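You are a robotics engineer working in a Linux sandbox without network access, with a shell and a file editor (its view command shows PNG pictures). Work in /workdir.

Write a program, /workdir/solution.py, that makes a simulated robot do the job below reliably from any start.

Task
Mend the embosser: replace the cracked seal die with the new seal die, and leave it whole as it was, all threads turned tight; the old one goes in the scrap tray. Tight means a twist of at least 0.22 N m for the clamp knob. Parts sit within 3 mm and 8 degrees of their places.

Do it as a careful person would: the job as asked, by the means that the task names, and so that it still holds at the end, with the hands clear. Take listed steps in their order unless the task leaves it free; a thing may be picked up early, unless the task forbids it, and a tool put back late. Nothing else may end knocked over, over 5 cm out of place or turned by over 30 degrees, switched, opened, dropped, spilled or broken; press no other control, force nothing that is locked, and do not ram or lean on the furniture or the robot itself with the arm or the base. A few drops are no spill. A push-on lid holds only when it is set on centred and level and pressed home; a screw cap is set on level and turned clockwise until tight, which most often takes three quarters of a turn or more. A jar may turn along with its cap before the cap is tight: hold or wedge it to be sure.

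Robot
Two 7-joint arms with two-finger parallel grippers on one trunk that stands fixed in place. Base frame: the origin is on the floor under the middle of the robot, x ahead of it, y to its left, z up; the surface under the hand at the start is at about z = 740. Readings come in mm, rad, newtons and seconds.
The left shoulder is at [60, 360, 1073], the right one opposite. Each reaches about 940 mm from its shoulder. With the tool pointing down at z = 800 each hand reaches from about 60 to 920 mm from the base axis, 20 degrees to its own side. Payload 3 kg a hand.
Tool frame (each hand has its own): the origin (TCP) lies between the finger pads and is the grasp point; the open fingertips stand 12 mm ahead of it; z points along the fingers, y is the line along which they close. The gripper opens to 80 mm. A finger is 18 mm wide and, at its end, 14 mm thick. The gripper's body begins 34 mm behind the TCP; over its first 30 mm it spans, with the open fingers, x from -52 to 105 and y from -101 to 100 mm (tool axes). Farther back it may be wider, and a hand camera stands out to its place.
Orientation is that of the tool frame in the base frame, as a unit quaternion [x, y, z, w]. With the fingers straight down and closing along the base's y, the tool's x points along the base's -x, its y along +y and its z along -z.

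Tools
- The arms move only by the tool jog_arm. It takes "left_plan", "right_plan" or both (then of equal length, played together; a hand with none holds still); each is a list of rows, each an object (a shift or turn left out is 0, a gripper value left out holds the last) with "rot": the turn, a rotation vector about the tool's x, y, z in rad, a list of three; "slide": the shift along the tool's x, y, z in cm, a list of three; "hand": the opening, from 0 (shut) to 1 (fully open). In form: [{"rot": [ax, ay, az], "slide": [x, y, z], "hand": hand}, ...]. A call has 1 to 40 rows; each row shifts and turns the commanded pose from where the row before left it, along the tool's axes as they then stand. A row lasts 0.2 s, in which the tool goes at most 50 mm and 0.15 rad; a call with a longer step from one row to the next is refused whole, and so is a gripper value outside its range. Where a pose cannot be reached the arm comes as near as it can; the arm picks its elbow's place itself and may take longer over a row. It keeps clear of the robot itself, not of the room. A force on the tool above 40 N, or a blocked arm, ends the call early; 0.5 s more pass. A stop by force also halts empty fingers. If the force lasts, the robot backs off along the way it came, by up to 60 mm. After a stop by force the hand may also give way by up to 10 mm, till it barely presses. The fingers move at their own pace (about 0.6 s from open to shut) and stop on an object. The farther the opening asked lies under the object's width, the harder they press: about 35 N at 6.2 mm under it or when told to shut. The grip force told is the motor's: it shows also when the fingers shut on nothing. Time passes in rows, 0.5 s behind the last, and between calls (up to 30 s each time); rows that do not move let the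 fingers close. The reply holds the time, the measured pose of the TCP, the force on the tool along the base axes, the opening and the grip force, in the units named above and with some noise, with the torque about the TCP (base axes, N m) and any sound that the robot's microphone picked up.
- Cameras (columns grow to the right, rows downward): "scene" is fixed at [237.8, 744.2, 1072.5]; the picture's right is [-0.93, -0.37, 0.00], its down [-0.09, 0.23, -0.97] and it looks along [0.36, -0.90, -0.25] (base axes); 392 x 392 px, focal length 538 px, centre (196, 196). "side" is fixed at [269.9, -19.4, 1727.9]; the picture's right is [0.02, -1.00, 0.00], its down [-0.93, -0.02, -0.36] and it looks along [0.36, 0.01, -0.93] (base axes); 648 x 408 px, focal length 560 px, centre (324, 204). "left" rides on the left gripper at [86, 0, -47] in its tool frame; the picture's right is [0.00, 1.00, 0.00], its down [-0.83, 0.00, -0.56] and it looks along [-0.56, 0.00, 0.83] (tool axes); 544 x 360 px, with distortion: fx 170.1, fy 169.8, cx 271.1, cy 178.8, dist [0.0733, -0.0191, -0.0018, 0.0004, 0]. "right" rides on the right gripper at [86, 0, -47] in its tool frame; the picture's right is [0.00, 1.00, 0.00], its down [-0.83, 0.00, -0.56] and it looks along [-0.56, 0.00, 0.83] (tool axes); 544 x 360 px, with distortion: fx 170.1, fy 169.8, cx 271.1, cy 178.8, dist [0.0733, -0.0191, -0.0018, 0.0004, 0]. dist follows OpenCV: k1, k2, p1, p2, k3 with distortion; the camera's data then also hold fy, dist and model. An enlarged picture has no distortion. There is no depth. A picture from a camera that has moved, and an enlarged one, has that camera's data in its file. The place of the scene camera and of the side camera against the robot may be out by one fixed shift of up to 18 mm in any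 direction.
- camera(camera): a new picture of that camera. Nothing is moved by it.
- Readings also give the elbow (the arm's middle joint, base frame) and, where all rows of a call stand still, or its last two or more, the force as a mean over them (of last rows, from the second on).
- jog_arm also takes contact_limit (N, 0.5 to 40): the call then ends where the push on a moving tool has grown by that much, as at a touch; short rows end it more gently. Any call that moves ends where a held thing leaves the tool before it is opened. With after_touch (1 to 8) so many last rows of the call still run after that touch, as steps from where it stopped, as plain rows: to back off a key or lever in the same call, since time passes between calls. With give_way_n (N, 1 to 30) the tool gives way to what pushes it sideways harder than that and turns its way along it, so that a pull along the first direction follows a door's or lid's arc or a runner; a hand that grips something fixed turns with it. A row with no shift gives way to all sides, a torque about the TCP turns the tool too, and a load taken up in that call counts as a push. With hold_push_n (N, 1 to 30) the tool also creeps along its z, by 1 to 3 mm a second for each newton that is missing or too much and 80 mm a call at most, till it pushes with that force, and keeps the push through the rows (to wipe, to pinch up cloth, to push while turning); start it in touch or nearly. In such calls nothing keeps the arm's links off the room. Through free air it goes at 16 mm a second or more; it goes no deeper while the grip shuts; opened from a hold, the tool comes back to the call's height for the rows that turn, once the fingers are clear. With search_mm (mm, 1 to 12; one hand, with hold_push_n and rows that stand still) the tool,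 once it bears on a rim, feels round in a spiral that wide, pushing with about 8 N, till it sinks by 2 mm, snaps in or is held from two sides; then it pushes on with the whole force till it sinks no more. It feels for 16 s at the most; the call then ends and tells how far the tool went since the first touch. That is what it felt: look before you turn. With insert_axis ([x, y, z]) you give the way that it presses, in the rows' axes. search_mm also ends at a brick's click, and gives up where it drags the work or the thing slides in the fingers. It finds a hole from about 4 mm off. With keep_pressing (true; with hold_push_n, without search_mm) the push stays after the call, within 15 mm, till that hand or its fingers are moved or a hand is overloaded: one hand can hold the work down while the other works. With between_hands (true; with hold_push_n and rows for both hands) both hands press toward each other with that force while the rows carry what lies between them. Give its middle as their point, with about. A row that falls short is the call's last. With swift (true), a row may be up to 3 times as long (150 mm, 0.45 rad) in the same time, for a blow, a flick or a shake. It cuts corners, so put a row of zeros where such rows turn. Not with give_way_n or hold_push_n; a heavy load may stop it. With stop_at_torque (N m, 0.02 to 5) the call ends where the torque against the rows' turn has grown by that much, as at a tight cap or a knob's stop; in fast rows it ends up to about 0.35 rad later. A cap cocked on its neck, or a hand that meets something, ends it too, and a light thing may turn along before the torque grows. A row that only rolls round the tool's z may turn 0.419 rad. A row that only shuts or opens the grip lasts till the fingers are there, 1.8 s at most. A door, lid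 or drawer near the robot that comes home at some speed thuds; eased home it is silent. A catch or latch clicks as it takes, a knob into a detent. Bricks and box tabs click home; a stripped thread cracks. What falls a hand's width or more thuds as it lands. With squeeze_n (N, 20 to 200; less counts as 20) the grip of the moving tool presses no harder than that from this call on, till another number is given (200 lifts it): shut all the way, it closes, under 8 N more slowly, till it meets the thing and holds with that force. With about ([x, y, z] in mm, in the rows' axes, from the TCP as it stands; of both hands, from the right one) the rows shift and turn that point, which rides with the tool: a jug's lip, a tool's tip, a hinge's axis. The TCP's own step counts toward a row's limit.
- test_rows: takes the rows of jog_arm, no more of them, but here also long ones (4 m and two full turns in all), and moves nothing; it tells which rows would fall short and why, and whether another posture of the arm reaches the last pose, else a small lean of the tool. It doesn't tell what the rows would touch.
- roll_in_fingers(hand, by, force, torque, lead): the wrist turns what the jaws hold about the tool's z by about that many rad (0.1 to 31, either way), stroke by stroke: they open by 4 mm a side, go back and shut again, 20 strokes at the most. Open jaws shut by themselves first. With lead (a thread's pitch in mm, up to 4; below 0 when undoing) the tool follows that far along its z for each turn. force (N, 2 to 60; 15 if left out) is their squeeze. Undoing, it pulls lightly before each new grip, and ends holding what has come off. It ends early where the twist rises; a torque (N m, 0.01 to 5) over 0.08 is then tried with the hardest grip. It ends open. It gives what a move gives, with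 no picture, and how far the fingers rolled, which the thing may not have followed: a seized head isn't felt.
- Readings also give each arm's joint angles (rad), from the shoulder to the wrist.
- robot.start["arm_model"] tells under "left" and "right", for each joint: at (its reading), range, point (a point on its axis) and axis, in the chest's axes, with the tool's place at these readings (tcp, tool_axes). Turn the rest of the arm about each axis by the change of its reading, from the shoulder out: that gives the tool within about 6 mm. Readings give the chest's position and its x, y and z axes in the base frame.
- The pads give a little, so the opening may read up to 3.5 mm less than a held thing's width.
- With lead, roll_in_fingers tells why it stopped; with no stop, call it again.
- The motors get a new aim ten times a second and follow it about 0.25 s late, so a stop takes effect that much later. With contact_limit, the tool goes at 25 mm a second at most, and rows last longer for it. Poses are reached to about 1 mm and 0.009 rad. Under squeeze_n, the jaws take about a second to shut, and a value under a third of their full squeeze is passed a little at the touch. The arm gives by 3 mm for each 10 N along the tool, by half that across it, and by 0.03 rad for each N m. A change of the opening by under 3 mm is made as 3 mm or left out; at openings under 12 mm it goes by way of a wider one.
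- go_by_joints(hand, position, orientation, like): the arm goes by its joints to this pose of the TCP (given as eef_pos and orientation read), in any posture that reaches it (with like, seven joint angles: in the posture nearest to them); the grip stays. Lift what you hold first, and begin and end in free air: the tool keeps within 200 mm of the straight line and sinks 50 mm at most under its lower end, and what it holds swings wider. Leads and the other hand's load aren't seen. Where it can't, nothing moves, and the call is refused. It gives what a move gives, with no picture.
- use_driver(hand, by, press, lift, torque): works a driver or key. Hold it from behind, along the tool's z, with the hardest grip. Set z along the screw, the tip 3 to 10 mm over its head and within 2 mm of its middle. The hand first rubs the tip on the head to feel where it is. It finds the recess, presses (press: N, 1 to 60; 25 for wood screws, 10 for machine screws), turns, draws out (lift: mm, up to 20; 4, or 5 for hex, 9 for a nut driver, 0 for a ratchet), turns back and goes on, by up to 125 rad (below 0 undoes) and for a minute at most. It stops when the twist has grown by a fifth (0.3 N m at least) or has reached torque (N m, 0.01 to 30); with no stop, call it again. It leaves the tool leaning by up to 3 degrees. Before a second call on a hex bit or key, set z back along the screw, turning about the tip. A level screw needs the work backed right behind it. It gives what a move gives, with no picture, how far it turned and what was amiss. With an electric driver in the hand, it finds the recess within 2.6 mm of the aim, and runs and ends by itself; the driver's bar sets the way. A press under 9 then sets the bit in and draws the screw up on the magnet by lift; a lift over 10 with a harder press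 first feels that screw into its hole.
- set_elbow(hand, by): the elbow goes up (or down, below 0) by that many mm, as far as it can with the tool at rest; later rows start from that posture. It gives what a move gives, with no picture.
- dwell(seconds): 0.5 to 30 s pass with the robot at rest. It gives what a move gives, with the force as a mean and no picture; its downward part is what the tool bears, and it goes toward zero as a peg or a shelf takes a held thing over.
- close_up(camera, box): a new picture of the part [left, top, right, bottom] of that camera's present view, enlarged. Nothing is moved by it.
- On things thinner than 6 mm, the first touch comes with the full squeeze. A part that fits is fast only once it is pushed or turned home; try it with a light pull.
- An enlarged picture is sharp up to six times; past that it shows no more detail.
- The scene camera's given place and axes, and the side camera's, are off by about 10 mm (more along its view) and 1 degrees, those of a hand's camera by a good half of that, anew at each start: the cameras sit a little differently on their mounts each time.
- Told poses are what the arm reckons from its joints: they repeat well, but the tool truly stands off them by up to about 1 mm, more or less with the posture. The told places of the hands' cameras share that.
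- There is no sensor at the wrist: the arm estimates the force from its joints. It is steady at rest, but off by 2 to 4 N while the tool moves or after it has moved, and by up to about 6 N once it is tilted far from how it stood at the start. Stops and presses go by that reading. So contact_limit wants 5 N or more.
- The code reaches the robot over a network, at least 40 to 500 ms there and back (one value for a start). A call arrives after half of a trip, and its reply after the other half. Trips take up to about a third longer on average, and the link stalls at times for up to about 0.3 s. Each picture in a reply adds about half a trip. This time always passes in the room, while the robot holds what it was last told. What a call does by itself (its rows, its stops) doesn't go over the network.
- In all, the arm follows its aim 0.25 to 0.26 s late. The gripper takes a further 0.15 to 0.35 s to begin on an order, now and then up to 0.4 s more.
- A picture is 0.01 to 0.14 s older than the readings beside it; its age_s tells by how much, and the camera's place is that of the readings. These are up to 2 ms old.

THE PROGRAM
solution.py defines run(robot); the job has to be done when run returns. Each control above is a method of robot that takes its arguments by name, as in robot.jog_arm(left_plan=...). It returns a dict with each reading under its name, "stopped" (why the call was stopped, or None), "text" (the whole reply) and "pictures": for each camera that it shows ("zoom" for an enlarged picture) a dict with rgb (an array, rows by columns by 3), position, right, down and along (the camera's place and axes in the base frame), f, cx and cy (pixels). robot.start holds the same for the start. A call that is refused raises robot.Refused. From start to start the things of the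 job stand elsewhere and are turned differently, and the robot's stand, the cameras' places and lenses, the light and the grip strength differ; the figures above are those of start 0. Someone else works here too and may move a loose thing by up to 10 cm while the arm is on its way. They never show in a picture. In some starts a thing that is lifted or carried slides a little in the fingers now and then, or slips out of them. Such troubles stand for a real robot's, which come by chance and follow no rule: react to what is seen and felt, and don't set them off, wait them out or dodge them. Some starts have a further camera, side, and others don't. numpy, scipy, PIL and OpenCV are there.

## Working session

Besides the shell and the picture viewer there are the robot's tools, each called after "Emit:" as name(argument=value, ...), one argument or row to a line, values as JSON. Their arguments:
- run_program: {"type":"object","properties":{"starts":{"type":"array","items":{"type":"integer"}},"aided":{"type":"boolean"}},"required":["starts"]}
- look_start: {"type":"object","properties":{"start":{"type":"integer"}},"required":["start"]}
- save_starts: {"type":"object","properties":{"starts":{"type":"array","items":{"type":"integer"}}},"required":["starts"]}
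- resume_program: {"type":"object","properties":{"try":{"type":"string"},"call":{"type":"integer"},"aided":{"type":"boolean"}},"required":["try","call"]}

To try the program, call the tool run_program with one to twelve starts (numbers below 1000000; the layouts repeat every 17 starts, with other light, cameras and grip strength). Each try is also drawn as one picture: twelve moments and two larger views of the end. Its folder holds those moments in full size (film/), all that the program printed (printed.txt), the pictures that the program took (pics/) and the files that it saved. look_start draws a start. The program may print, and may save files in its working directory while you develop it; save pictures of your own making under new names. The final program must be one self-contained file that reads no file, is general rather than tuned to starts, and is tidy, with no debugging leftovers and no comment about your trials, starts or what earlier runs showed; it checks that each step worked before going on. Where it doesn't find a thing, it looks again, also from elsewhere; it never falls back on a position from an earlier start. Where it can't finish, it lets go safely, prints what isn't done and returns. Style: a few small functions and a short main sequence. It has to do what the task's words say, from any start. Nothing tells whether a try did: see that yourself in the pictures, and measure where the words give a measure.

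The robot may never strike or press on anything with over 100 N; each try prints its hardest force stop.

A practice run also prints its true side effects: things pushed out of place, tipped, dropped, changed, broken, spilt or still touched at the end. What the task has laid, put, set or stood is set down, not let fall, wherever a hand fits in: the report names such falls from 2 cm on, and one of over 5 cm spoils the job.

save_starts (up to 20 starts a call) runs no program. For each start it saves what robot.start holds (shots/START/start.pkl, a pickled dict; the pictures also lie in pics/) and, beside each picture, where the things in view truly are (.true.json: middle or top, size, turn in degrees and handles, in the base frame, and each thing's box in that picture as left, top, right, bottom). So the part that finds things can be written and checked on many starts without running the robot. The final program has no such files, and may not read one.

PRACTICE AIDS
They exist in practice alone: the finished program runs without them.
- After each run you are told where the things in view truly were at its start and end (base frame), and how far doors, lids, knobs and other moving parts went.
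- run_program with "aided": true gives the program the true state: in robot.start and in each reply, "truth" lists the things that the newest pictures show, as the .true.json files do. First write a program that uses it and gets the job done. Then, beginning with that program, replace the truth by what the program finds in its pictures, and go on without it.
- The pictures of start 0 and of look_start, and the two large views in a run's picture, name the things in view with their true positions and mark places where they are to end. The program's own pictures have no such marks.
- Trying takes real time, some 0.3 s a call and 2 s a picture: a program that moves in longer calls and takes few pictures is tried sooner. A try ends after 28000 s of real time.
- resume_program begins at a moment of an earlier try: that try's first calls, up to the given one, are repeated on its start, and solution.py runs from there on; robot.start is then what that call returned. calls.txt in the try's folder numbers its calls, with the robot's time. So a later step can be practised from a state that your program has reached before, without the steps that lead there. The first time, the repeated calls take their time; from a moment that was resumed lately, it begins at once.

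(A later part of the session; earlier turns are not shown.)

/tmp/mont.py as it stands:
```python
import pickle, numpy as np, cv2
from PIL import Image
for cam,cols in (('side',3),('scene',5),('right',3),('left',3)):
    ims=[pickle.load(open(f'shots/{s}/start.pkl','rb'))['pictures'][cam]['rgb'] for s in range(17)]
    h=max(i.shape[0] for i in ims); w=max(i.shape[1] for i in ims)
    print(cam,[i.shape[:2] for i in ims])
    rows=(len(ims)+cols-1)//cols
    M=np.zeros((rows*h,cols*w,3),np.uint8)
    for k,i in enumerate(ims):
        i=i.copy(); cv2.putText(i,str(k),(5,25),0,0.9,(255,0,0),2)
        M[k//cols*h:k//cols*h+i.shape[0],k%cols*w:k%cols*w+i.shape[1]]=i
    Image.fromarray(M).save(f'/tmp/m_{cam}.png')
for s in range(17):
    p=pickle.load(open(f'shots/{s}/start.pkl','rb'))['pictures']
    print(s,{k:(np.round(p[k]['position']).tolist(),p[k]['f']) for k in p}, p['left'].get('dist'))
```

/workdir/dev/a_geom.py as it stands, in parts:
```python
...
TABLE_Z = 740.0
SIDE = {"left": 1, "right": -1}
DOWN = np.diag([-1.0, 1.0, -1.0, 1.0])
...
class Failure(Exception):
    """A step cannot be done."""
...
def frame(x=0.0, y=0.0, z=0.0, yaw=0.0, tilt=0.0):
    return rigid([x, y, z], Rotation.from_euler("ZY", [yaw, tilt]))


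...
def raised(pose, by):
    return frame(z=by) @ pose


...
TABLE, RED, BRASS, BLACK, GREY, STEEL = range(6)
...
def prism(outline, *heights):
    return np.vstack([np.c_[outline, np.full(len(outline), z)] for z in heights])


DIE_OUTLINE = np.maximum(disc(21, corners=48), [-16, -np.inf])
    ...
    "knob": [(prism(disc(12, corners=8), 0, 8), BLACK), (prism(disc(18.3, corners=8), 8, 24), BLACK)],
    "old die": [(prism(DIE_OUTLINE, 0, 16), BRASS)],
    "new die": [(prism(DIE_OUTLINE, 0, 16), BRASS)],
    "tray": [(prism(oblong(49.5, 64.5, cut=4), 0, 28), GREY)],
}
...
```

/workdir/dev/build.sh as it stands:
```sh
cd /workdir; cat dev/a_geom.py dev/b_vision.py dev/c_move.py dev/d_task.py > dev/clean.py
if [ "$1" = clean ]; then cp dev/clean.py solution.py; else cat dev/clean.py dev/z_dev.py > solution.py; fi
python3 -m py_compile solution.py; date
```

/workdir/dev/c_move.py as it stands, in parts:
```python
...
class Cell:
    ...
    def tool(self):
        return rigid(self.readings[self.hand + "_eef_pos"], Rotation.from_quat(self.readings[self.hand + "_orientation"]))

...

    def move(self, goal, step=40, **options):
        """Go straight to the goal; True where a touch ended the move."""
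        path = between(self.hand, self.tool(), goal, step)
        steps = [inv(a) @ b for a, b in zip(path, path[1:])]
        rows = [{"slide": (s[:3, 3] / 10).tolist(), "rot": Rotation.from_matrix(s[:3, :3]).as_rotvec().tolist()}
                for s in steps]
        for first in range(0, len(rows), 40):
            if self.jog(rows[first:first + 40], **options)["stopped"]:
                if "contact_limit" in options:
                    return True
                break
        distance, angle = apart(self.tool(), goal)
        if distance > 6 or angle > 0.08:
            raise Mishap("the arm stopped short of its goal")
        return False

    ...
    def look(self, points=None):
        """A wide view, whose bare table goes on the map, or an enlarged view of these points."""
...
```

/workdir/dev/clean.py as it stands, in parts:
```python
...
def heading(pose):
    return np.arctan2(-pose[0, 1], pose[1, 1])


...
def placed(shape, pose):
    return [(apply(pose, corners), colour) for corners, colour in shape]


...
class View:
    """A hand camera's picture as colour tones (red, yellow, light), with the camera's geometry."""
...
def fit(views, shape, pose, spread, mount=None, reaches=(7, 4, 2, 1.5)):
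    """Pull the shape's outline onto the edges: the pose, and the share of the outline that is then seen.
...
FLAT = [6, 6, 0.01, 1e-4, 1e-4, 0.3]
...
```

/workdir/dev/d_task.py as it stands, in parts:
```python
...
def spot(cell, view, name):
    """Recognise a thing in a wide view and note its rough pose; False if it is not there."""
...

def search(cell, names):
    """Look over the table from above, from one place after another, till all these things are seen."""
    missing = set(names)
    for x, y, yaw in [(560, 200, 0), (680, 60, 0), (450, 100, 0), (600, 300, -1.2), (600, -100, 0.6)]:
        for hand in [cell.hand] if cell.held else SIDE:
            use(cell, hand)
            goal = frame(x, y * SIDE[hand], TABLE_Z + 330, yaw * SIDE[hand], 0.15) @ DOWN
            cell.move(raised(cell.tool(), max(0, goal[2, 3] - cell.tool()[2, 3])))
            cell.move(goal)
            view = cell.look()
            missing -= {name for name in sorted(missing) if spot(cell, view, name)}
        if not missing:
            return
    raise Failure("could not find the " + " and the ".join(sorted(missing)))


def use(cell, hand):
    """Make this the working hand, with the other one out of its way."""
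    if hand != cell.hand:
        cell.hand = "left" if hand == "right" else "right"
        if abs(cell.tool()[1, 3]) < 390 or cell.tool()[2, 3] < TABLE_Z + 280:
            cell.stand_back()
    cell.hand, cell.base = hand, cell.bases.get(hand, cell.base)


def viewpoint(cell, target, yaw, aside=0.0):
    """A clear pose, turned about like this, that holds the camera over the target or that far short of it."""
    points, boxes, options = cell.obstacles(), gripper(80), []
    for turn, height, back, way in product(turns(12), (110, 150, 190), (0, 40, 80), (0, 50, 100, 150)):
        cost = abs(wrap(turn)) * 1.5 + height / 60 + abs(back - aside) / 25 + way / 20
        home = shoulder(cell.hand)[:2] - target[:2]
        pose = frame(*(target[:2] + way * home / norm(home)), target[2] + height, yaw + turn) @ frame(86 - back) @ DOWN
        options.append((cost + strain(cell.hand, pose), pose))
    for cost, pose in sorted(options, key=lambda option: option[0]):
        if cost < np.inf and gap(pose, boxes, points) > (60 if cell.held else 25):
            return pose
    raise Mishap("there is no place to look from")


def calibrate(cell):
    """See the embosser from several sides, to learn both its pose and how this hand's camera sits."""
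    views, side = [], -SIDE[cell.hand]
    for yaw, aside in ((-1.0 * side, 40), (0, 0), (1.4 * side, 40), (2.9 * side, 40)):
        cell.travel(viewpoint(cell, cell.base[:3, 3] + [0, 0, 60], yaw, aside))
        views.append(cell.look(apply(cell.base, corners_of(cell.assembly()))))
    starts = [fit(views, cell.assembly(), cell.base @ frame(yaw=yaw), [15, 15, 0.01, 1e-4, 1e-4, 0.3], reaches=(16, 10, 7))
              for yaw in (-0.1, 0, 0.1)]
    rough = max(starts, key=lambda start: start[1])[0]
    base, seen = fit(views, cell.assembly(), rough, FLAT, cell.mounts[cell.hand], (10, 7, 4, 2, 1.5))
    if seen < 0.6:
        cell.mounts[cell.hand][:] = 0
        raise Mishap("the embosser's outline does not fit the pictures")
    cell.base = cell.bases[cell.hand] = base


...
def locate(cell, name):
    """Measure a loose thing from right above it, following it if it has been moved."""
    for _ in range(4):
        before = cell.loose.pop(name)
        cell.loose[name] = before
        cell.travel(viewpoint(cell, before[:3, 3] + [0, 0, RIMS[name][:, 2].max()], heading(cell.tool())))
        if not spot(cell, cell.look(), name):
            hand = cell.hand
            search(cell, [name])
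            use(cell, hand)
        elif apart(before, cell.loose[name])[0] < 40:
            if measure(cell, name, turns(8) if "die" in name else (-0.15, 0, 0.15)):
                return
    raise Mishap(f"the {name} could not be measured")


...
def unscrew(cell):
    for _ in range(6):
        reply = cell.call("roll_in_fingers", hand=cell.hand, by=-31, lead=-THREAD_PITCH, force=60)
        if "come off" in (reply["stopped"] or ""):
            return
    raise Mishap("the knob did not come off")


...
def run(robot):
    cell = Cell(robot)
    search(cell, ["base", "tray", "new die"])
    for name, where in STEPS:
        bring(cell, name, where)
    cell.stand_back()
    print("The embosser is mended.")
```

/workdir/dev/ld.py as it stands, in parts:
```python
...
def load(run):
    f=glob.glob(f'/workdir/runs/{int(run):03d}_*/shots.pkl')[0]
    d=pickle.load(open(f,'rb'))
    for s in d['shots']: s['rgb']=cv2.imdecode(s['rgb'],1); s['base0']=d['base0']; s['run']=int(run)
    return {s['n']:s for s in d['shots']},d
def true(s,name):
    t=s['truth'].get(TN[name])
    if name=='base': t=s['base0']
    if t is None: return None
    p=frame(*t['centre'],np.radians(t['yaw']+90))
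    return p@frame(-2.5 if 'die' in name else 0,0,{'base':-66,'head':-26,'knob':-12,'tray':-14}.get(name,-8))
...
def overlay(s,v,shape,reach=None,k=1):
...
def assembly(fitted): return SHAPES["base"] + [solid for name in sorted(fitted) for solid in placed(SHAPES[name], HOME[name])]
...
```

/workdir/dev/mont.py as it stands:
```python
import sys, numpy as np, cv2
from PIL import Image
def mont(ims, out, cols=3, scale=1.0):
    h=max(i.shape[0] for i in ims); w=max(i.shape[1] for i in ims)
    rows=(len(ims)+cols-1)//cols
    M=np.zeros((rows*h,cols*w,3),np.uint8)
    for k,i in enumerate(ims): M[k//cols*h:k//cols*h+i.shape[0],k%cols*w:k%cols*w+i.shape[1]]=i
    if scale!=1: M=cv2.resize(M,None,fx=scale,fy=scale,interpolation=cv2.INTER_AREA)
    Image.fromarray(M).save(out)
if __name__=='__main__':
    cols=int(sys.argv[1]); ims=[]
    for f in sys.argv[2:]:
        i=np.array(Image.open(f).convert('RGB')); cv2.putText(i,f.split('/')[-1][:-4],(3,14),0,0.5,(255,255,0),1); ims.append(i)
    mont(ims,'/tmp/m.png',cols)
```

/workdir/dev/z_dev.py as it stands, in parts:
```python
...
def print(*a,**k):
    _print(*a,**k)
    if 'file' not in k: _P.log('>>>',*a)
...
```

View /tmp/m.png

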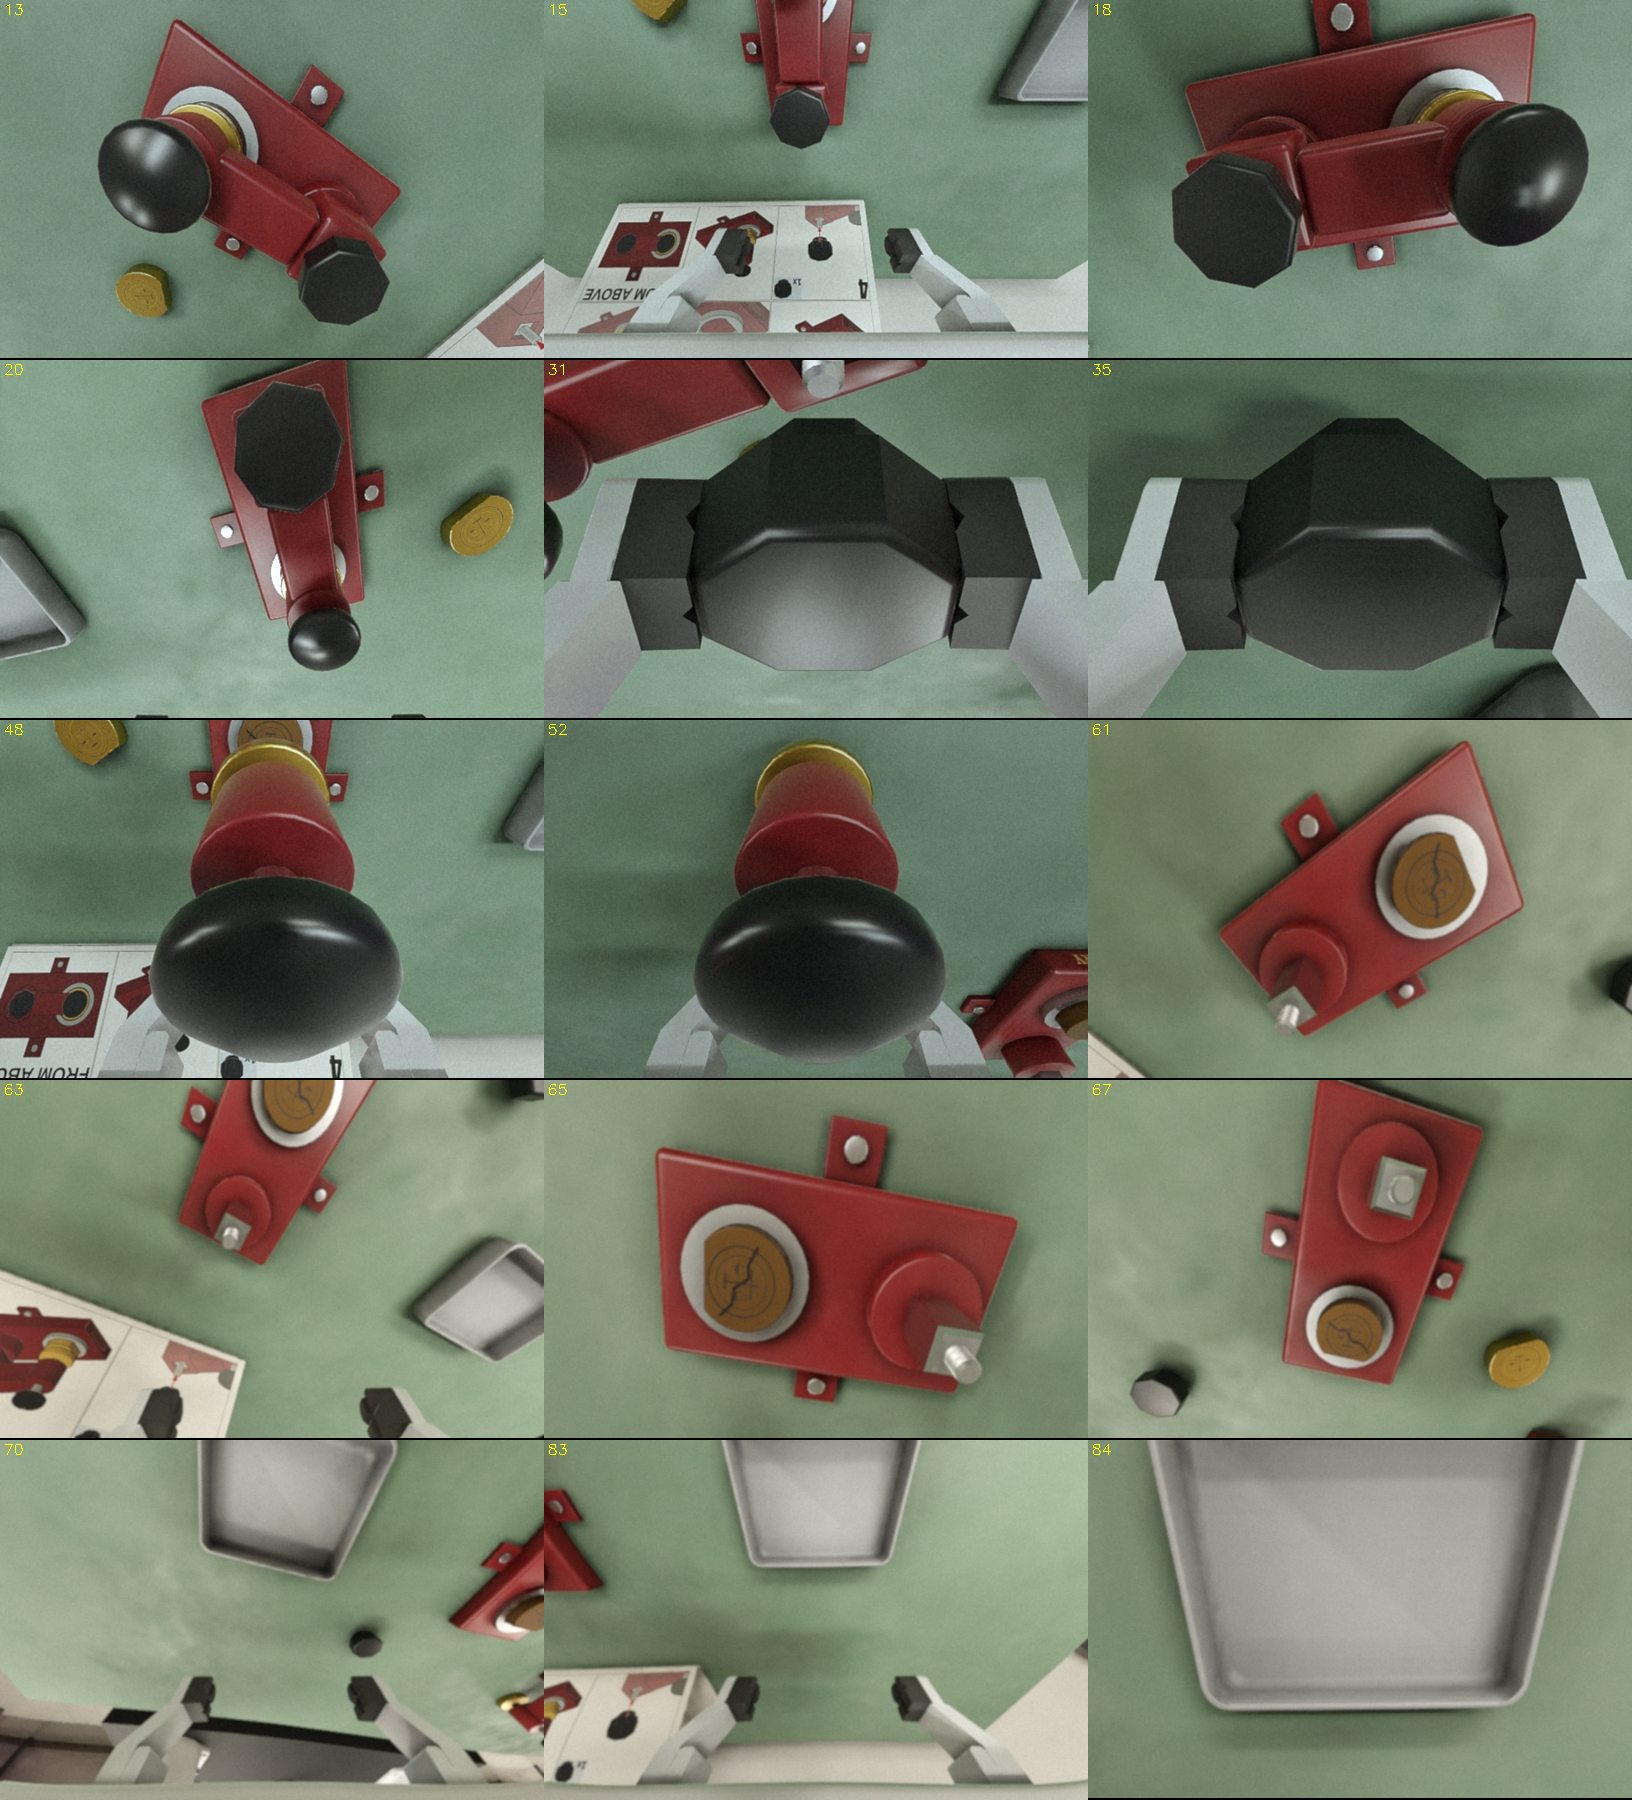

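```bash
cd /workdir; grep -h "roll_in\|roll(" dev/e*.py dev/lib0.py | cut -c1-220; cat dev/dims.py | head -60
```

```text
    r=b.call('roll_in_fingers',hand=h,by=-20,lead=-2.0,force=30); print(r['text'])
        r=b.call('roll_in_fingers',hand=h,by=-20,lead=-1.25,force=30)
        r=b.call('roll_in_fingers',hand=h,by=31,lead=1.25,force=15,torque=0.32)
import pickle, numpy as np, cv2, sys
sys.path.insert(0,'dev')
from mont import mont
from scipy.spatial.transform import Rotation as Rot
from scipy.optimize import least_squares
from scipy.ndimage import map_coordinates
S=pickle.load(open('/tmp/S0.pkl','rb'))
RED,YEL,DARK,PALE=0,1,2,3
class View:
    def __init__(s,p):
        rgb=p['rgb']
        if 'dist' in p:
            K=np.array([[p['f'],0,p['cx']],[0,p['fy'],p['cy']],[0,0,1]]); K2=K.copy(); K2[1,1]=p['f']
            rgb=cv2.undistort(rgb,K,np.array(p['dist'],float),None,K2)
        s.rgb=rgb; s.eye=np.array(p['position'],float); s.axes=np.array([p['right'],p['down'],p['along']],float); s.f=p['f']; s.c=np.array([p['cx'],p['cy']]); s.cam=p['cam']
        im=cv2.GaussianBlur(rgb.astype(np.float32),(0,0),1.0)+8
        r,g,b=im.transpose(2,0,1); t=r+g+b
        s.ft=np.array([np.log(r/g),np.log(g/b),-np.log(t),-np.log(r/g)])
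    def proj(s,P,m):
        q=((P-s.eye)@s.axes.T-m[:3])@Rot.from_rotvec(m[3:]).as_matrix()
        return q[:,:2]/q[:,2:]*s.f+s.c-HALF
HALF=float(sys.argv[1]) if len(sys.argv)>1 else 0.5
def circ(r,n=32,x=0,y=0): a=np.arange(n)*2*np.pi/n; return np.c_[x+r*np.cos(a),y+r*np.sin(a)]
def rect(a,b,x=0,y=0,c=0.01): return np.array([[x+i*(a-e),y+j*(b-f)] for i in(-1,1) for j in(-1,1) for e,f in((0,c),(c,0))])
def prism(o,z0,z1,c=0):
    if not c: return np.r_[np.c_[o,np.full(len(o),z0)],np.c_[o,np.full(len(o),z1)]]
    m=o.mean(0); h=abs(o-m).max(0); i=m+(o-m)*(1-c/h)
    return np.r_[prism(o,z0+c,z1-c),prism(i,z0,z1)]
D=dict(ba=75,bb=40,bz=20,bx=0,tw=10,ty=61,tz=4,boy=51,bor=4.5,boz=7,rr=28.5,rz=26,rx=-40,cr=23,sl=18,sz=50,bw=14,b0=22,b1=48,hr=18,h0=18,h1=50,ur=21,uz=8,dr=18,dz=72,dh=8,kr=19,kz=8,dier=21,flat=16,pw=9,pz=87,stz=104)
def die(d): o=circ(d['dier'],48); o[:,0]=np.maximum(o[:,0],-d['flat']); return o
def model(d,kind):
    M=[]
    if kind!='x':
        M+=[(prism(rect(d['ba'],d['bb'],d['bx'],0,1.7),0,d['bz'],1.7),RED),(prism(rect(d['tw'],d['ty']),0,d['tz']),RED)]
        M+=[(prism(circ(d['bor'],16,0,s*d['boy']),d['boz']-0.5,d['boz']),PALE) for s in(-1,1)]
        M+=[(prism(circ(d['rr'],32,d['rx']),d['rz']-0.1,d['rz']),PALE),(prism(circ(d['cr'],32,40),20,40),RED)]
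    if kind in('die','all'): M+=[(prism(die(d),26,36)+[-40,0,0],YEL)]
    if kind!='all': M+=[(prism(rect(d['pw'],d['pw'],40),40,d['pz']),PALE),(prism(circ(4,16,40),80,d['stz']),PALE)]
    if kind=='all':
        z=np.array([0,0,40])
        M+=[(prism(circ(d['ur'],32,-40),0,d['uz'])+z,YEL),(prism(rect(d['sl'],d['sl'],40,0,1.5),0,d['sz'],1.5)+z,RED),(prism(rect(30,d['bw']),d['b0'],d['b1'],1.2)+z,RED),(prism(circ(d['hr'],32,-40),d['h0'],d['h1'],1)+z,RED)]
        M+=[(np.vstack([np.c_[circ(d['dr']*np.cos(t),32,-40),np.full(32,40+d['dz']+d['dh']*np.sin(t))] for t in np.linspace(-1.2,1.2,9)]),DARK)]
        M+=[(prism(circ(d['kr'],8,40),90+d['kz'],114),DARK)]
    return M
def samples(M,v,m,o):
    px=[v.proj(V+o,m) for V,_ in M]; H=[cv2.convexHull(p.astype(np.float32),returnPoints=False)[:,0] for p in px]
    out=[]
    for k,(V,ch) in enumerate(M):
        for a,b in zip(H[k],np.roll(H[k],-1)):
            e=px[k][b]-px[k][a]; L=np.linalg.norm(e)
            if L<1: continue
            n=np.array([e[1],-e[0]])/L; cnt=max(1,int(L/6))
            for t in (np.arange(cnt)+.5)/cnt:
                p=v.proj((V[a]*(1-t)+V[b]*t+o)[None],m)[0]
                if not(8<p[0]<v.rgb.shape[1]-8 and 8<p[1]<v.rgb.shape[0]-8): continue
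                if any(j!=k and (j>k or M[j][1]==ch) and cv2.pointPolygonTest(px[j][H[j]].astype(np.float32),(float(p[0]),float(p[1])),True)>-3 for j in range(len(M))): continue
                out.append((k,a,b,t,ch,p,n))
    return out
use=[(1,'all'),(3,'all'),(5,'all'),(17,'die'),(18,'die'),(23,'bare'),(24,'bare'),(20,'bare'),(26,'bare'),(28,'die')]
V=[(View(S[i]),k) for i,k in use]
```

```bash
cd /workdir; cat > dev/t_ov.py <<'E'
from ld import *
S,_=load(14); ims=[]
for ns in ([13,15,18,20],[61,63,65,67]):
    m=np.zeros(6); vs=[View(S[n],m) for n in ns]; sh=assembly(S[ns[0]]['fitted'])
    b,seen=fit(vs,sh,true(S[ns[0]],'base'),FLAT,m,(10,7,4,2,1.5)); print(b[:3,3],np.degrees(heading(b)),m,seen)
    ims+=[overlay(S[n],v,placed(sh,b),2,1.5) for n,v in zip(ns,vs) if n in (13,18,65,67)]
mont(ims,'/tmp/m.png',2)
E
python3 dev/t_ov.py
```

```text
[629.97284821 -50.29507468 739.99988353] 0.5433520058394458 [-1.04679609e+00  2.19317852e+00 -3.36848419e+00  1.00532026e-03
  3.68228729e-03 -4.22559089e-03] 0.7096247960848288
[630.45931787 -50.51655751 739.99992305] 0.9110079103600816 [-6.42792094e+00  2.93484465e-01 -7.57702746e+00 -1.94126951e-03
  5.89152874e-04 -7.99574271e-03] 0.7379261363636364
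```

View /tmp/m.png

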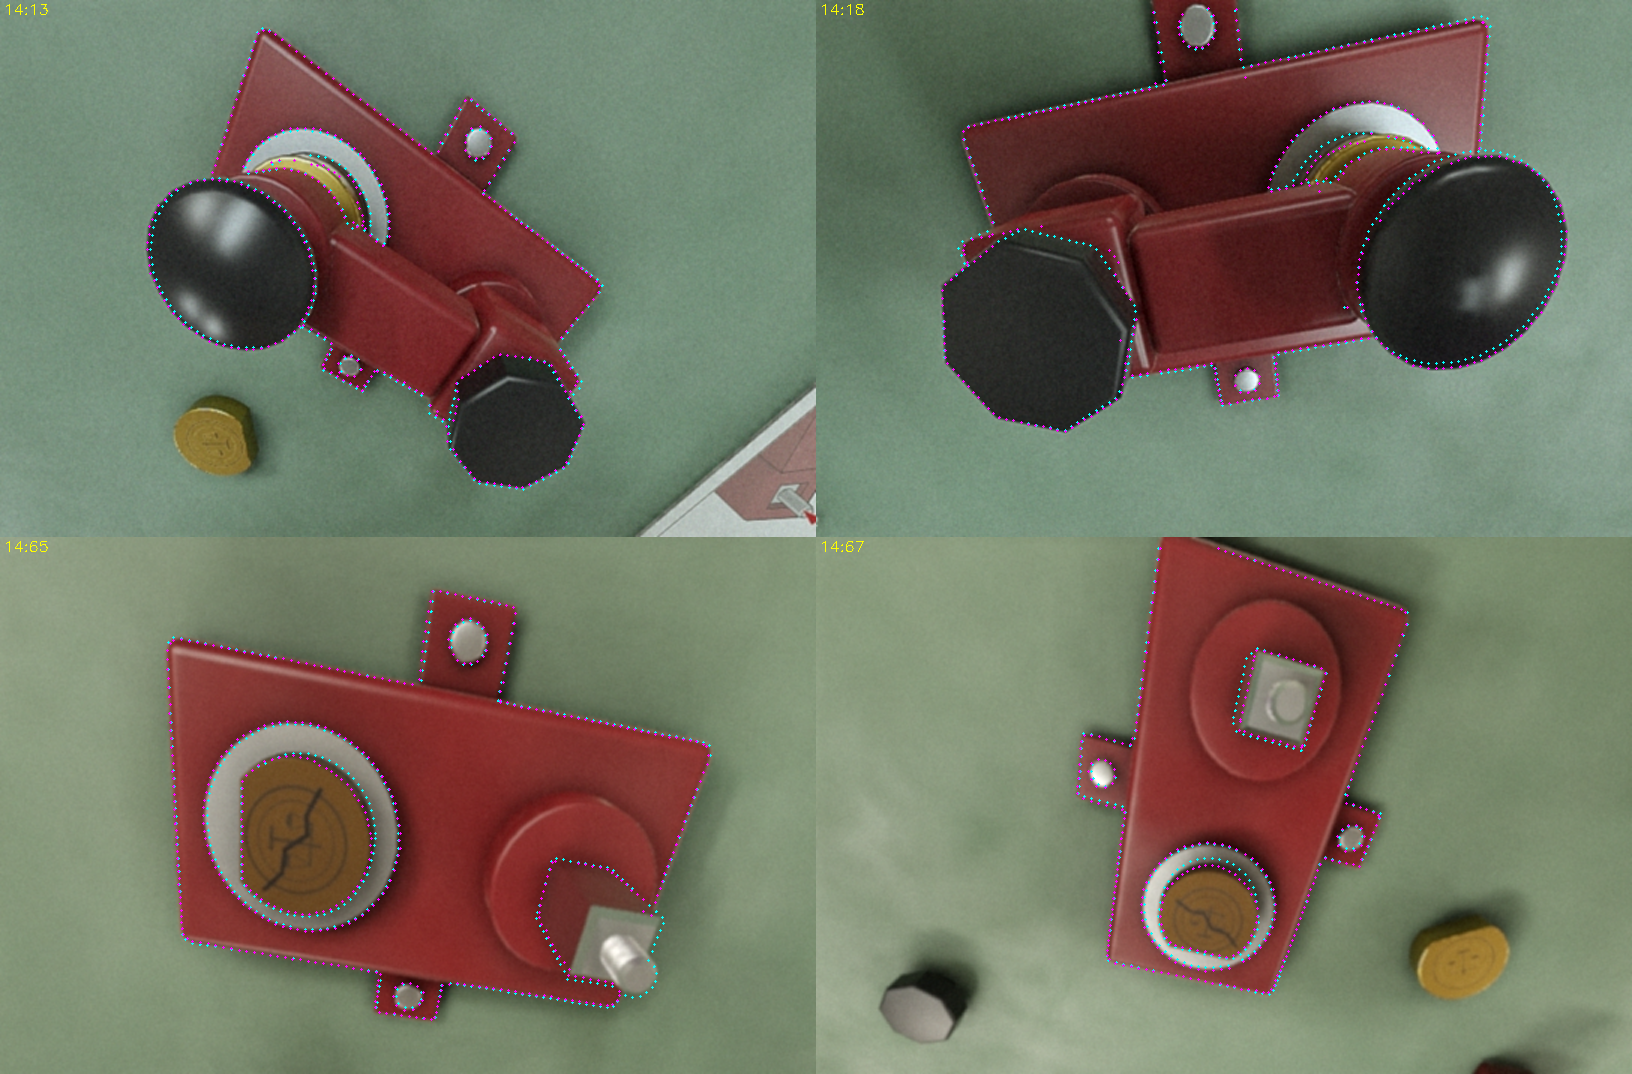

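```bash
cd /workdir; python3 - <<'E'
p='dev/a_geom.py'; s=open(p).read()
s=s.replace('''    "old die": [(prism(DIE_OUTLINE, 0, 16), BRASS)],
    "new die": [(prism(DIE_OUTLINE, 0, 16), BRASS)],
''','''    "old die": DIE,
    "new die": DIE,
''')
s=s.replace('''DOME =''','''DIE = [(prism(DIE_OUTLINE, 0, 5.9), BRASS), (prism(DIE_OUTLINE, 5.9, 16), BRASS)]
DOME =''',1)
open(p,'w').write(s)
p='dev/d_task.py'; s=open(p).read()
a=s.index('def search('); b=s.index('def use(')
s=s[:a]+'''def survey(cell, names):
    """Look with both hands' cameras from where they stand, and search for what they do not show."""
    missing = set(names)
    for cell.hand in SIDE:
        view = cell.look()
        missing -= {name for name in sorted(missing) if spot(cell, view, name)}
    for name in sorted(missing):
        search(cell, name)


def search(cell, name):
    """Look over the table from above, from one place after another, till the thing is seen."""
    hands = [cell.hand] if cell.held else sorted(SIDE, key=lambda hand: hand != cell.hand)
    for hand, (x, y, yaw) in product(hands, [(600, 100, 0), (480, 200, 0), (640, 250, -1.2), (600, -80, 0.6)]):
        use(cell, hand)
        goal = frame(x, y * SIDE[hand], TABLE_Z + 310, yaw * SIDE[hand], 0.15) @ DOWN
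        cell.move(raised(cell.tool(), max(0, goal[2, 3] - cell.tool()[2, 3])))
        cell.move(goal)
        if spot(cell, cell.look(), name):
            return
    raise Failure(f"the {name} could not be found")


'''+s[b:]
s=s.replace("def viewpoint(cell, target, yaw, aside=0.0):","def viewpoint(cell, target, yaw, aside=60):")
s=s.replace("(110, 150, 190), (0, 40, 80), (0, 50, 100, 150))","(100, 140, 180), (30, 60, 90, 120), (0, 50, 100, 150))")
s=s.replace("((-1.0 * side, 40), (0, 0), (1.4 * side, 40), (2.9 * side, 40))","((-1.0 * side, 30), (0, 90), (1.4 * side, 60), (2.9 * side, 120))")
s=s.replace('''        before = cell.loose.pop(name)
        cell.loose[name] = before
''','''        before = cell.loose[name]
''')
s=s.replace("search(cell, [name])","search(cell, name)").replace('search(cell, ["base", "tray", "new die"])','survey(cell, ["base", "tray", "new die"])')
s=s.replace("force=60","force=30")
open(p,'w').write(s)
p='dev/c_move.py'; s=open(p).read()
s=s.replace('''    def move(self, goal, step=40, **options):
        """Go straight to the goal; True where a touch ended the move."""
''','''    def move(self, goal, step=40, **options):
        """Go straight to the goal; True where a touch ended the move."""
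''')
open(p,'w').write(s)
E
bash dev/build.sh
```

```text
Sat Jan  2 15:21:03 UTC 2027
```

Emit:
run_program(
  starts=[0,3,4],
  aided=true,
)

```text
start 0: the program ran to its end; ended at 218 s after 25 calls; force stops 0; side effects: em knob is still touched; picture: runs/015_start0/film.png
truly, at the start (base frame, mm): seal die middle [587.0, -179.0, 748.0], turned 122.0 degrees; embosser head middle [630.0, -50.0, 806.0], turned -90.0 degrees; clamp knob middle [670.0, -50.0, 842.0], turned -90.0 degrees; cracked seal die middle [592.0, -50.0, 768.0], turned -90.0 degrees; scrap tray top [625.0, 230.0, 744.0], turned -90.0 degrees; scrap tray middle [625.0, 230.0, 754.0], turned -90.0 degrees; embosser plunger middle [590.0, -50.0, 815.0], slid to -0.0 (shut 0.0, open 4.0); leaflet middle [938.0, -167.0, 873.0], turned -89.0 degrees
truly, at the end (base frame, mm): seal die middle [587.0, -179.0, 748.0], turned 122.0 degrees; embosser head middle [630.0, -50.0, 806.0], turned -90.0 degrees; clamp knob middle [527.0, 59.0, 894.0], turned -77.0 degrees; cracked seal die middle [592.0, -50.0, 768.0], turned -90.0 degrees; scrap tray top [625.0, 230.0, 744.0], turned -90.0 degrees; embosser plunger middle [590.0, -50.0, 815.0], slid to -0.0 (shut 0.0, open 4.0); scrap tray middle [625.0, 230.0, 754.0], turned -90.0 degrees
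truly, parts that move: embosser plunger slides from 0 (shut) to 4 (open) mm: -0 at the start, -0 to -0 on the way, -0 at the end
Trying again: the arm stopped short of its goal
_path>.Mishap: the arm stopped short of its goal

During handling of the above exception, another exception occurred:

Traceback (most recent call last):
  File "solution.py", line 847, in run
    try: _run(_P)
         ~~~~^^^^
  File "solution.py", line 777, in run
    bring(cell, name, where)
    ~~~~~^^^^^^^^^^^^^^^^^^^
  File "solution.py", line 765, in bring
    cell.move(raised(cell.tool(), 40), 15)
    ~~~~~~~~~^^^^^^^^^^^^^^^^^^^^^^^^^^^^^
  File "solution.py", line 423, in move
    raise Mishap("the arm stopped short of its goal")
<run_path>.Mishap: the arm stopped short of its goal

start 3: the program ran to its end; ended at 237 s after 41 calls; force stops 0; side effects: em head is still touched; picture: runs/015_start3/film.png
truly, at the start (base frame, mm): seal die middle [613.0, 100.0, 748.0], turned -98.0 degrees; embosser head middle [680.0, 0.0, 806.0], turned -90.0 degrees; clamp knob middle [720.0, 0.0, 842.0], turned -90.0 degrees; cracked seal die middle [642.0, 0.0, 768.0], turned -90.0 degrees; scrap tray top [675.0, 280.0, 744.0], turned -90.0 degrees; embosser plunger middle [640.0, 0.0, 815.0], slid to -0.0 (shut 0.0, open 4.0); scrap tray middle [675.0, 280.0, 754.0], turned -90.0 degrees
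truly, at the end (base frame, mm): seal die middle [613.0, 100.0, 748.0], turned -98.0 degrees; embosser head middle [576.0, 115.0, 896.0], turned -90.0 degrees; clamp knob middle [590.0, -160.0, 752.0], turned 90.0 degrees; cracked seal die middle [642.0, 0.0, 768.0], turned -90.0 degrees; scrap tray top [675.0, 280.0, 744.0], turned -90.0 degrees; embosser plunger middle [536.0, 116.0, 905.0], slid to -0.0 (shut 0.0, open 4.0); scrap tray middle [675.0, 280.0, 754.0], turned -90.0 degrees; leaflet middle [907.0, -1.0, 873.0], turned -97.0 degrees
truly, parts that move: embosser plunger slides from 0 (shut) to 4 (open) mm: -0 at the start, -0 to -0 on the way, -0 at the end
Trying again: the arm stopped short of its goal
_path>.Mishap: the arm stopped short of its goal

During handling of the above exception, another exception occurred:

Traceback (most recent call last):
  File "solution.py", line 847, in run
    try: _run(_P)
         ~~~~^^^^
  File "solution.py", line 777, in run
    bring(cell, name, where)
    ~~~~~^^^^^^^^^^^^^^^^^^^
  File "solution.py", line 765, in bring
    cell.move(raised(cell.tool(), 40), 15)
    ~~~~~~~~~^^^^^^^^^^^^^^^^^^^^^^^^^^^^^
  File "solution.py", line 423, in move
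    raise Mishap("the arm stopped short of its goal")
<run_path>.Mishap: the arm stopped short of its goal

start 4: the program ran to its end; ended at 267 s after 57 calls; force stops 0; side effects: none; picture: runs/015_start4/film.png
truly, at the start (base frame, mm): seal die middle [690.0, -242.0, 748.0], turned 44.0 degrees; embosser head middle [630.0, -150.0, 806.0], turned -90.0 degrees; clamp knob middle [670.0, -150.0, 842.0], turned -90.0 degrees; cracked seal die middle [592.0, -150.0, 768.0], turned -90.0 degrees; scrap tray top [625.0, 130.0, 744.0], turned -90.0 degrees; scrap tray middle [625.0, 130.0, 754.0], turned -90.0 degrees; embosser plunger middle [590.0, -150.0, 815.0], slid to -0.0 (shut 0.0, open 4.0)
truly, at the end (base frame, mm): seal die middle [690.0, -242.0, 748.0], turned 44.0 degrees; embosser head middle [440.0, -280.0, 766.0], turned -90.0 degrees; clamp knob middle [500.0, -10.0, 752.0], turned 89.0 degrees; cracked seal die middle [592.0, -150.0, 768.0], turned -90.0 degrees; scrap tray top [625.0, 130.0, 744.0], turned -90.0 degrees; scrap tray middle [625.0, 130.0, 754.0], turned -90.0 degrees; leaflet middle [906.0, -220.0, 873.0], turned -92.0 degrees; embosser plunger middle [400.0, -280.0, 775.0], slid to -0.0 (shut 0.0, open 4.0)
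truly, parts that move: embosser plunger slides from 0 (shut) to 4 (open) mm: -0 at the start, -0 to -0 on the way, -0 at the end
Trying again: the arm stopped short of its goal
Trying again: the arm stopped short of its goal
Trying again: the arm stopped short of its goal
_path>.Mishap: the arm stopped short of its goal

During handling of the above exception, another exception occurred:

Traceback (most recent call last):
  File "solution.py", line 847, in run
    try: _run(_P)
         ~~~~^^^^
  File "solution.py", line 777, in run
    bring(cell, name, where)
    ~~~~~^^^^^^^^^^^^^^^^^^^
  File "solution.py", line 765, in bring
    cell.move(raised(cell.tool(), 40), 15)
    ~~~~~~~~~^^^^^^^^^^^^^^^^^^^^^^^^^^^^^
  File "solution.py", line 423, in move
    raise Mishap("the arm stopped short of its goal")
<run_path>.Mishap: the arm stopped short of its goal
```

```bash
cd /workdir; for s in 0 3 4; do grep -v '^  File\|^    [a-z~]' runs/015_start$s/log.txt | tail -22 | cut -c1-300; echo; done
```

```text
18 roll t150 r  {'by': -31, 'lead': -1.25, 'force': 30} [670.1, -50.0, 853.2] yaw -111 F [2.6, 0.5, -2.2] Mz -0.07 op 54.1 0.2  ['fingers rolled: -12.566', 'strokes: 5']
19 roll t211 r  {'by': -31, 'lead': -1.25, 'force': 30} [670.3, -49.8, 861.2] yaw -121 F [1.1, -0.3, -2.0] Mz 0.0 op 35.2 27.7 it has come off its thread and is still held ['fingers rolled: -12.392', 'strokes: 5']
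20 jog_ t212 r 1  [670.3, -49.8, 861.1] yaw -121 F [1.0, -0.3, -1.9] Mz 0.01 op 35.2 35.1  
21 jog_ t213 r 4  [670.4, -50.1, 881.5] yaw -121 F [1.3, -1.1, -2.1] Mz 0.05 op 35.2 34.8  
22 close_up right < inspect_load g
   load [0.66] EXPECT knob at [670.5 -49.8 862.6] ypr [81.1 -0.8 -0.1] ERR [ 0.5  1.2 -0.4] 0.1 tilt 1 
        FIT knob at [672.9 -48.8 865.4] ypr [81.3 -3.  -4.8] ERR [2.9 2.2 2.4] 0.1 tilt 1
   route knob table -> table right grasp yaw 158 tilt 0 goal [500.  80. 740.] -0 0.0s
23 jog_ t215 r 1  [670.3, -50.3, 890.8] yaw -121 F [2.2, 1.6, -2.3] Mz -0.06 op 35.2 34.6  
24 jog_ t217 r 11  [527.6, 58.6, 891.1] yaw 171 F [4.1, 1.5, -0.6] Mz -0.09 op 35.2 35.1  ['right hand out of reach, approached as far as the arm can: row 10 (row 10: the arm would meet the other arm; short by 16.0 mm and 0.105 rad)']
>>> Trying again: the arm stopped short of its goal
25 jog_ t218 r 3  [528.0, 59.0, 900.4] yaw 171 F [1.9, 0.8, -1.8] Mz -0.07 op 35.2 34.7  ['right hand out of reach, approached as far as the arm can: row 1 (row 1: the arm would meet the other arm; short by 4.0 mm and 0.0 rad)']
Traceback (most recent call last):
<run_path>.Mishap: the arm stopped short of its goal

During handling of the above exception, another exception occurred:

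Traceback (most recent call last):
<run_path>.Mishap: the arm stopped short of its goal


34 jog_ t226 r 3  [686.3, 1.2, 844.8] yaw -1 F [2.4, 2.7, -0.7] Mz -0.07 op 38.8 0.1  
35 jog_ t228 r 6 {'contact_limit': 7} [686.5, -0.9, 822.1] yaw -0 F [2.3, 3.0, 0.8] Mz -0.09 op 38.8 0.1  
36 jog_ t230 r 1  [686.4, -0.5, 822.0] yaw -0 F [2.2, 4.0, 1.7] Mz 0.1 op 28.1 33.2  
37 jog_ t233 r 13  [687.3, -1.3, 897.5] yaw -0 F [2.6, 0.8, -4.7] Mz -0.13 op 28.1 33.0  
38 close_up right < inspect_load g
   load [0.56] EXPECT head at [681.3  -1.5 855.5] ypr [-0.7  0.1 -0.3] ERR [ 0.3 -0.5  0.5] -0.7 tilt 1 
        FIT head at [682.1  -1.6 856.8] ypr [-1.5 -1.7 -0. ] ERR [ 1.1 -0.6  1.8] -1.5 tilt 1
   route head table -> table right grasp yaw 0 tilt 0 goal [500. 200. 740.] -1 0.0s
39 jog_ t234 r 1  [687.3, -1.5, 907.2] yaw -0 F [1.8, 1.2, -5.2] Mz -0.14 op 28.1 32.9  
40 jog_ t236 r 11  [583.1, 114.5, 907.2] yaw -0 F [1.7, 1.7, -4.8] Mz -0.16 op 28.1 32.6  ['right hand out of reach, approached as far as the arm can: row 7 (row 7: the arm would meet the other arm; short by 17.0 mm and 0.0 rad)']
>>> Trying again: the arm stopped short of its goal
41 jog_ t237 r 3  [582.4, 115.0, 912.3] yaw -0 F [1.8, 2.0, -5.3] Mz -0.19 op 28.1 33.2  ['right hand out of reach, approached as far as the arm can: row 1 (row 1: the arm would meet the other arm; short by 8.0 mm and 0.0 rad)']
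Traceback (most recent call last):
<run_path>.Mishap: the arm stopped short of its goal

During handling of the above exception, another exception occurred:

Traceback (most recent call last):
<run_path>.Mishap: the arm stopped short of its goal


>>> Trying again: the arm stopped short of its goal
50 jog_ t260 r 1  [608.6, 53.5, 867.2] yaw -0 F [-1.9, -0.1, -1.5] Mz -0.06 op 52.1 0.0  
51 jog_ t261 r 3  [608.4, 53.8, 906.7] yaw -0 F [-0.4, -0.1, -1.3] Mz 0.01 op 52.1 0.0  
   route old die tray -> tray right grasp yaw -0 tilt 0 goal [619. 130. 744.] -30 0.2s
52 jog_ t262 r 3  [608.3, 53.9, 906.7] yaw -0 F [-0.3, 0.0, -1.1] Mz 0.0 op 52.1 0.0  ['right hand out of reach, approached as far as the arm can: row 1 (row 1: joint 1 at its end (1 is at the shoulder); short by 28.0 mm and 0.0']
>>> Trying again: the arm stopped short of its goal
53 jog_ t262 r 1  [608.3, 53.9, 906.7] yaw -0 F [-0.4, 0.1, -1.0] Mz 0.01 op 52.1 0.1  
54 jog_ t264 r 3  [608.8, 52.0, 946.9] yaw -0 F [-0.2, -2.6, -0.4] Mz -0.11 op 52.1 0.1  
   route old die tray -> tray right grasp yaw -0 tilt 0 goal [619. 130. 744.] -30 0.2s
55 jog_ t265 r 3  [608.9, 52.0, 946.8] yaw -0 F [-0.2, -2.7, -0.4] Mz -0.12 op 52.1 0.0  ['right hand out of reach, approached as far as the arm can: row 1 (row 1: joint 1 at its end (1 is at the shoulder); short by 30.0 mm and 0.0']
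>>> Trying again: the arm stopped short of its goal
56 jog_ t266 r 1  [608.9, 52.0, 946.8] yaw -0 F [0.0, -2.9, -0.5] Mz -0.12 op 52.1 0.0  
57 jog_ t267 r 3  [610.2, 49.8, 973.2] yaw -1 F [-2.4, 1.4, 1.2] Mz 0.02 op 52.1 0.1  ['right hand out of reach, approached as far as the arm can: row 3 (row 3: joint 1 at its end (1 is at the shoulder); short by 13.0 mm and 0.0']
Traceback (most recent call last):
<run_path>.Mishap: the arm stopped short of its goal

During handling of the above exception, another exception occurred:

Traceback (most recent call last):
<run_path>.Mishap: the arm stopped short of its goal
```

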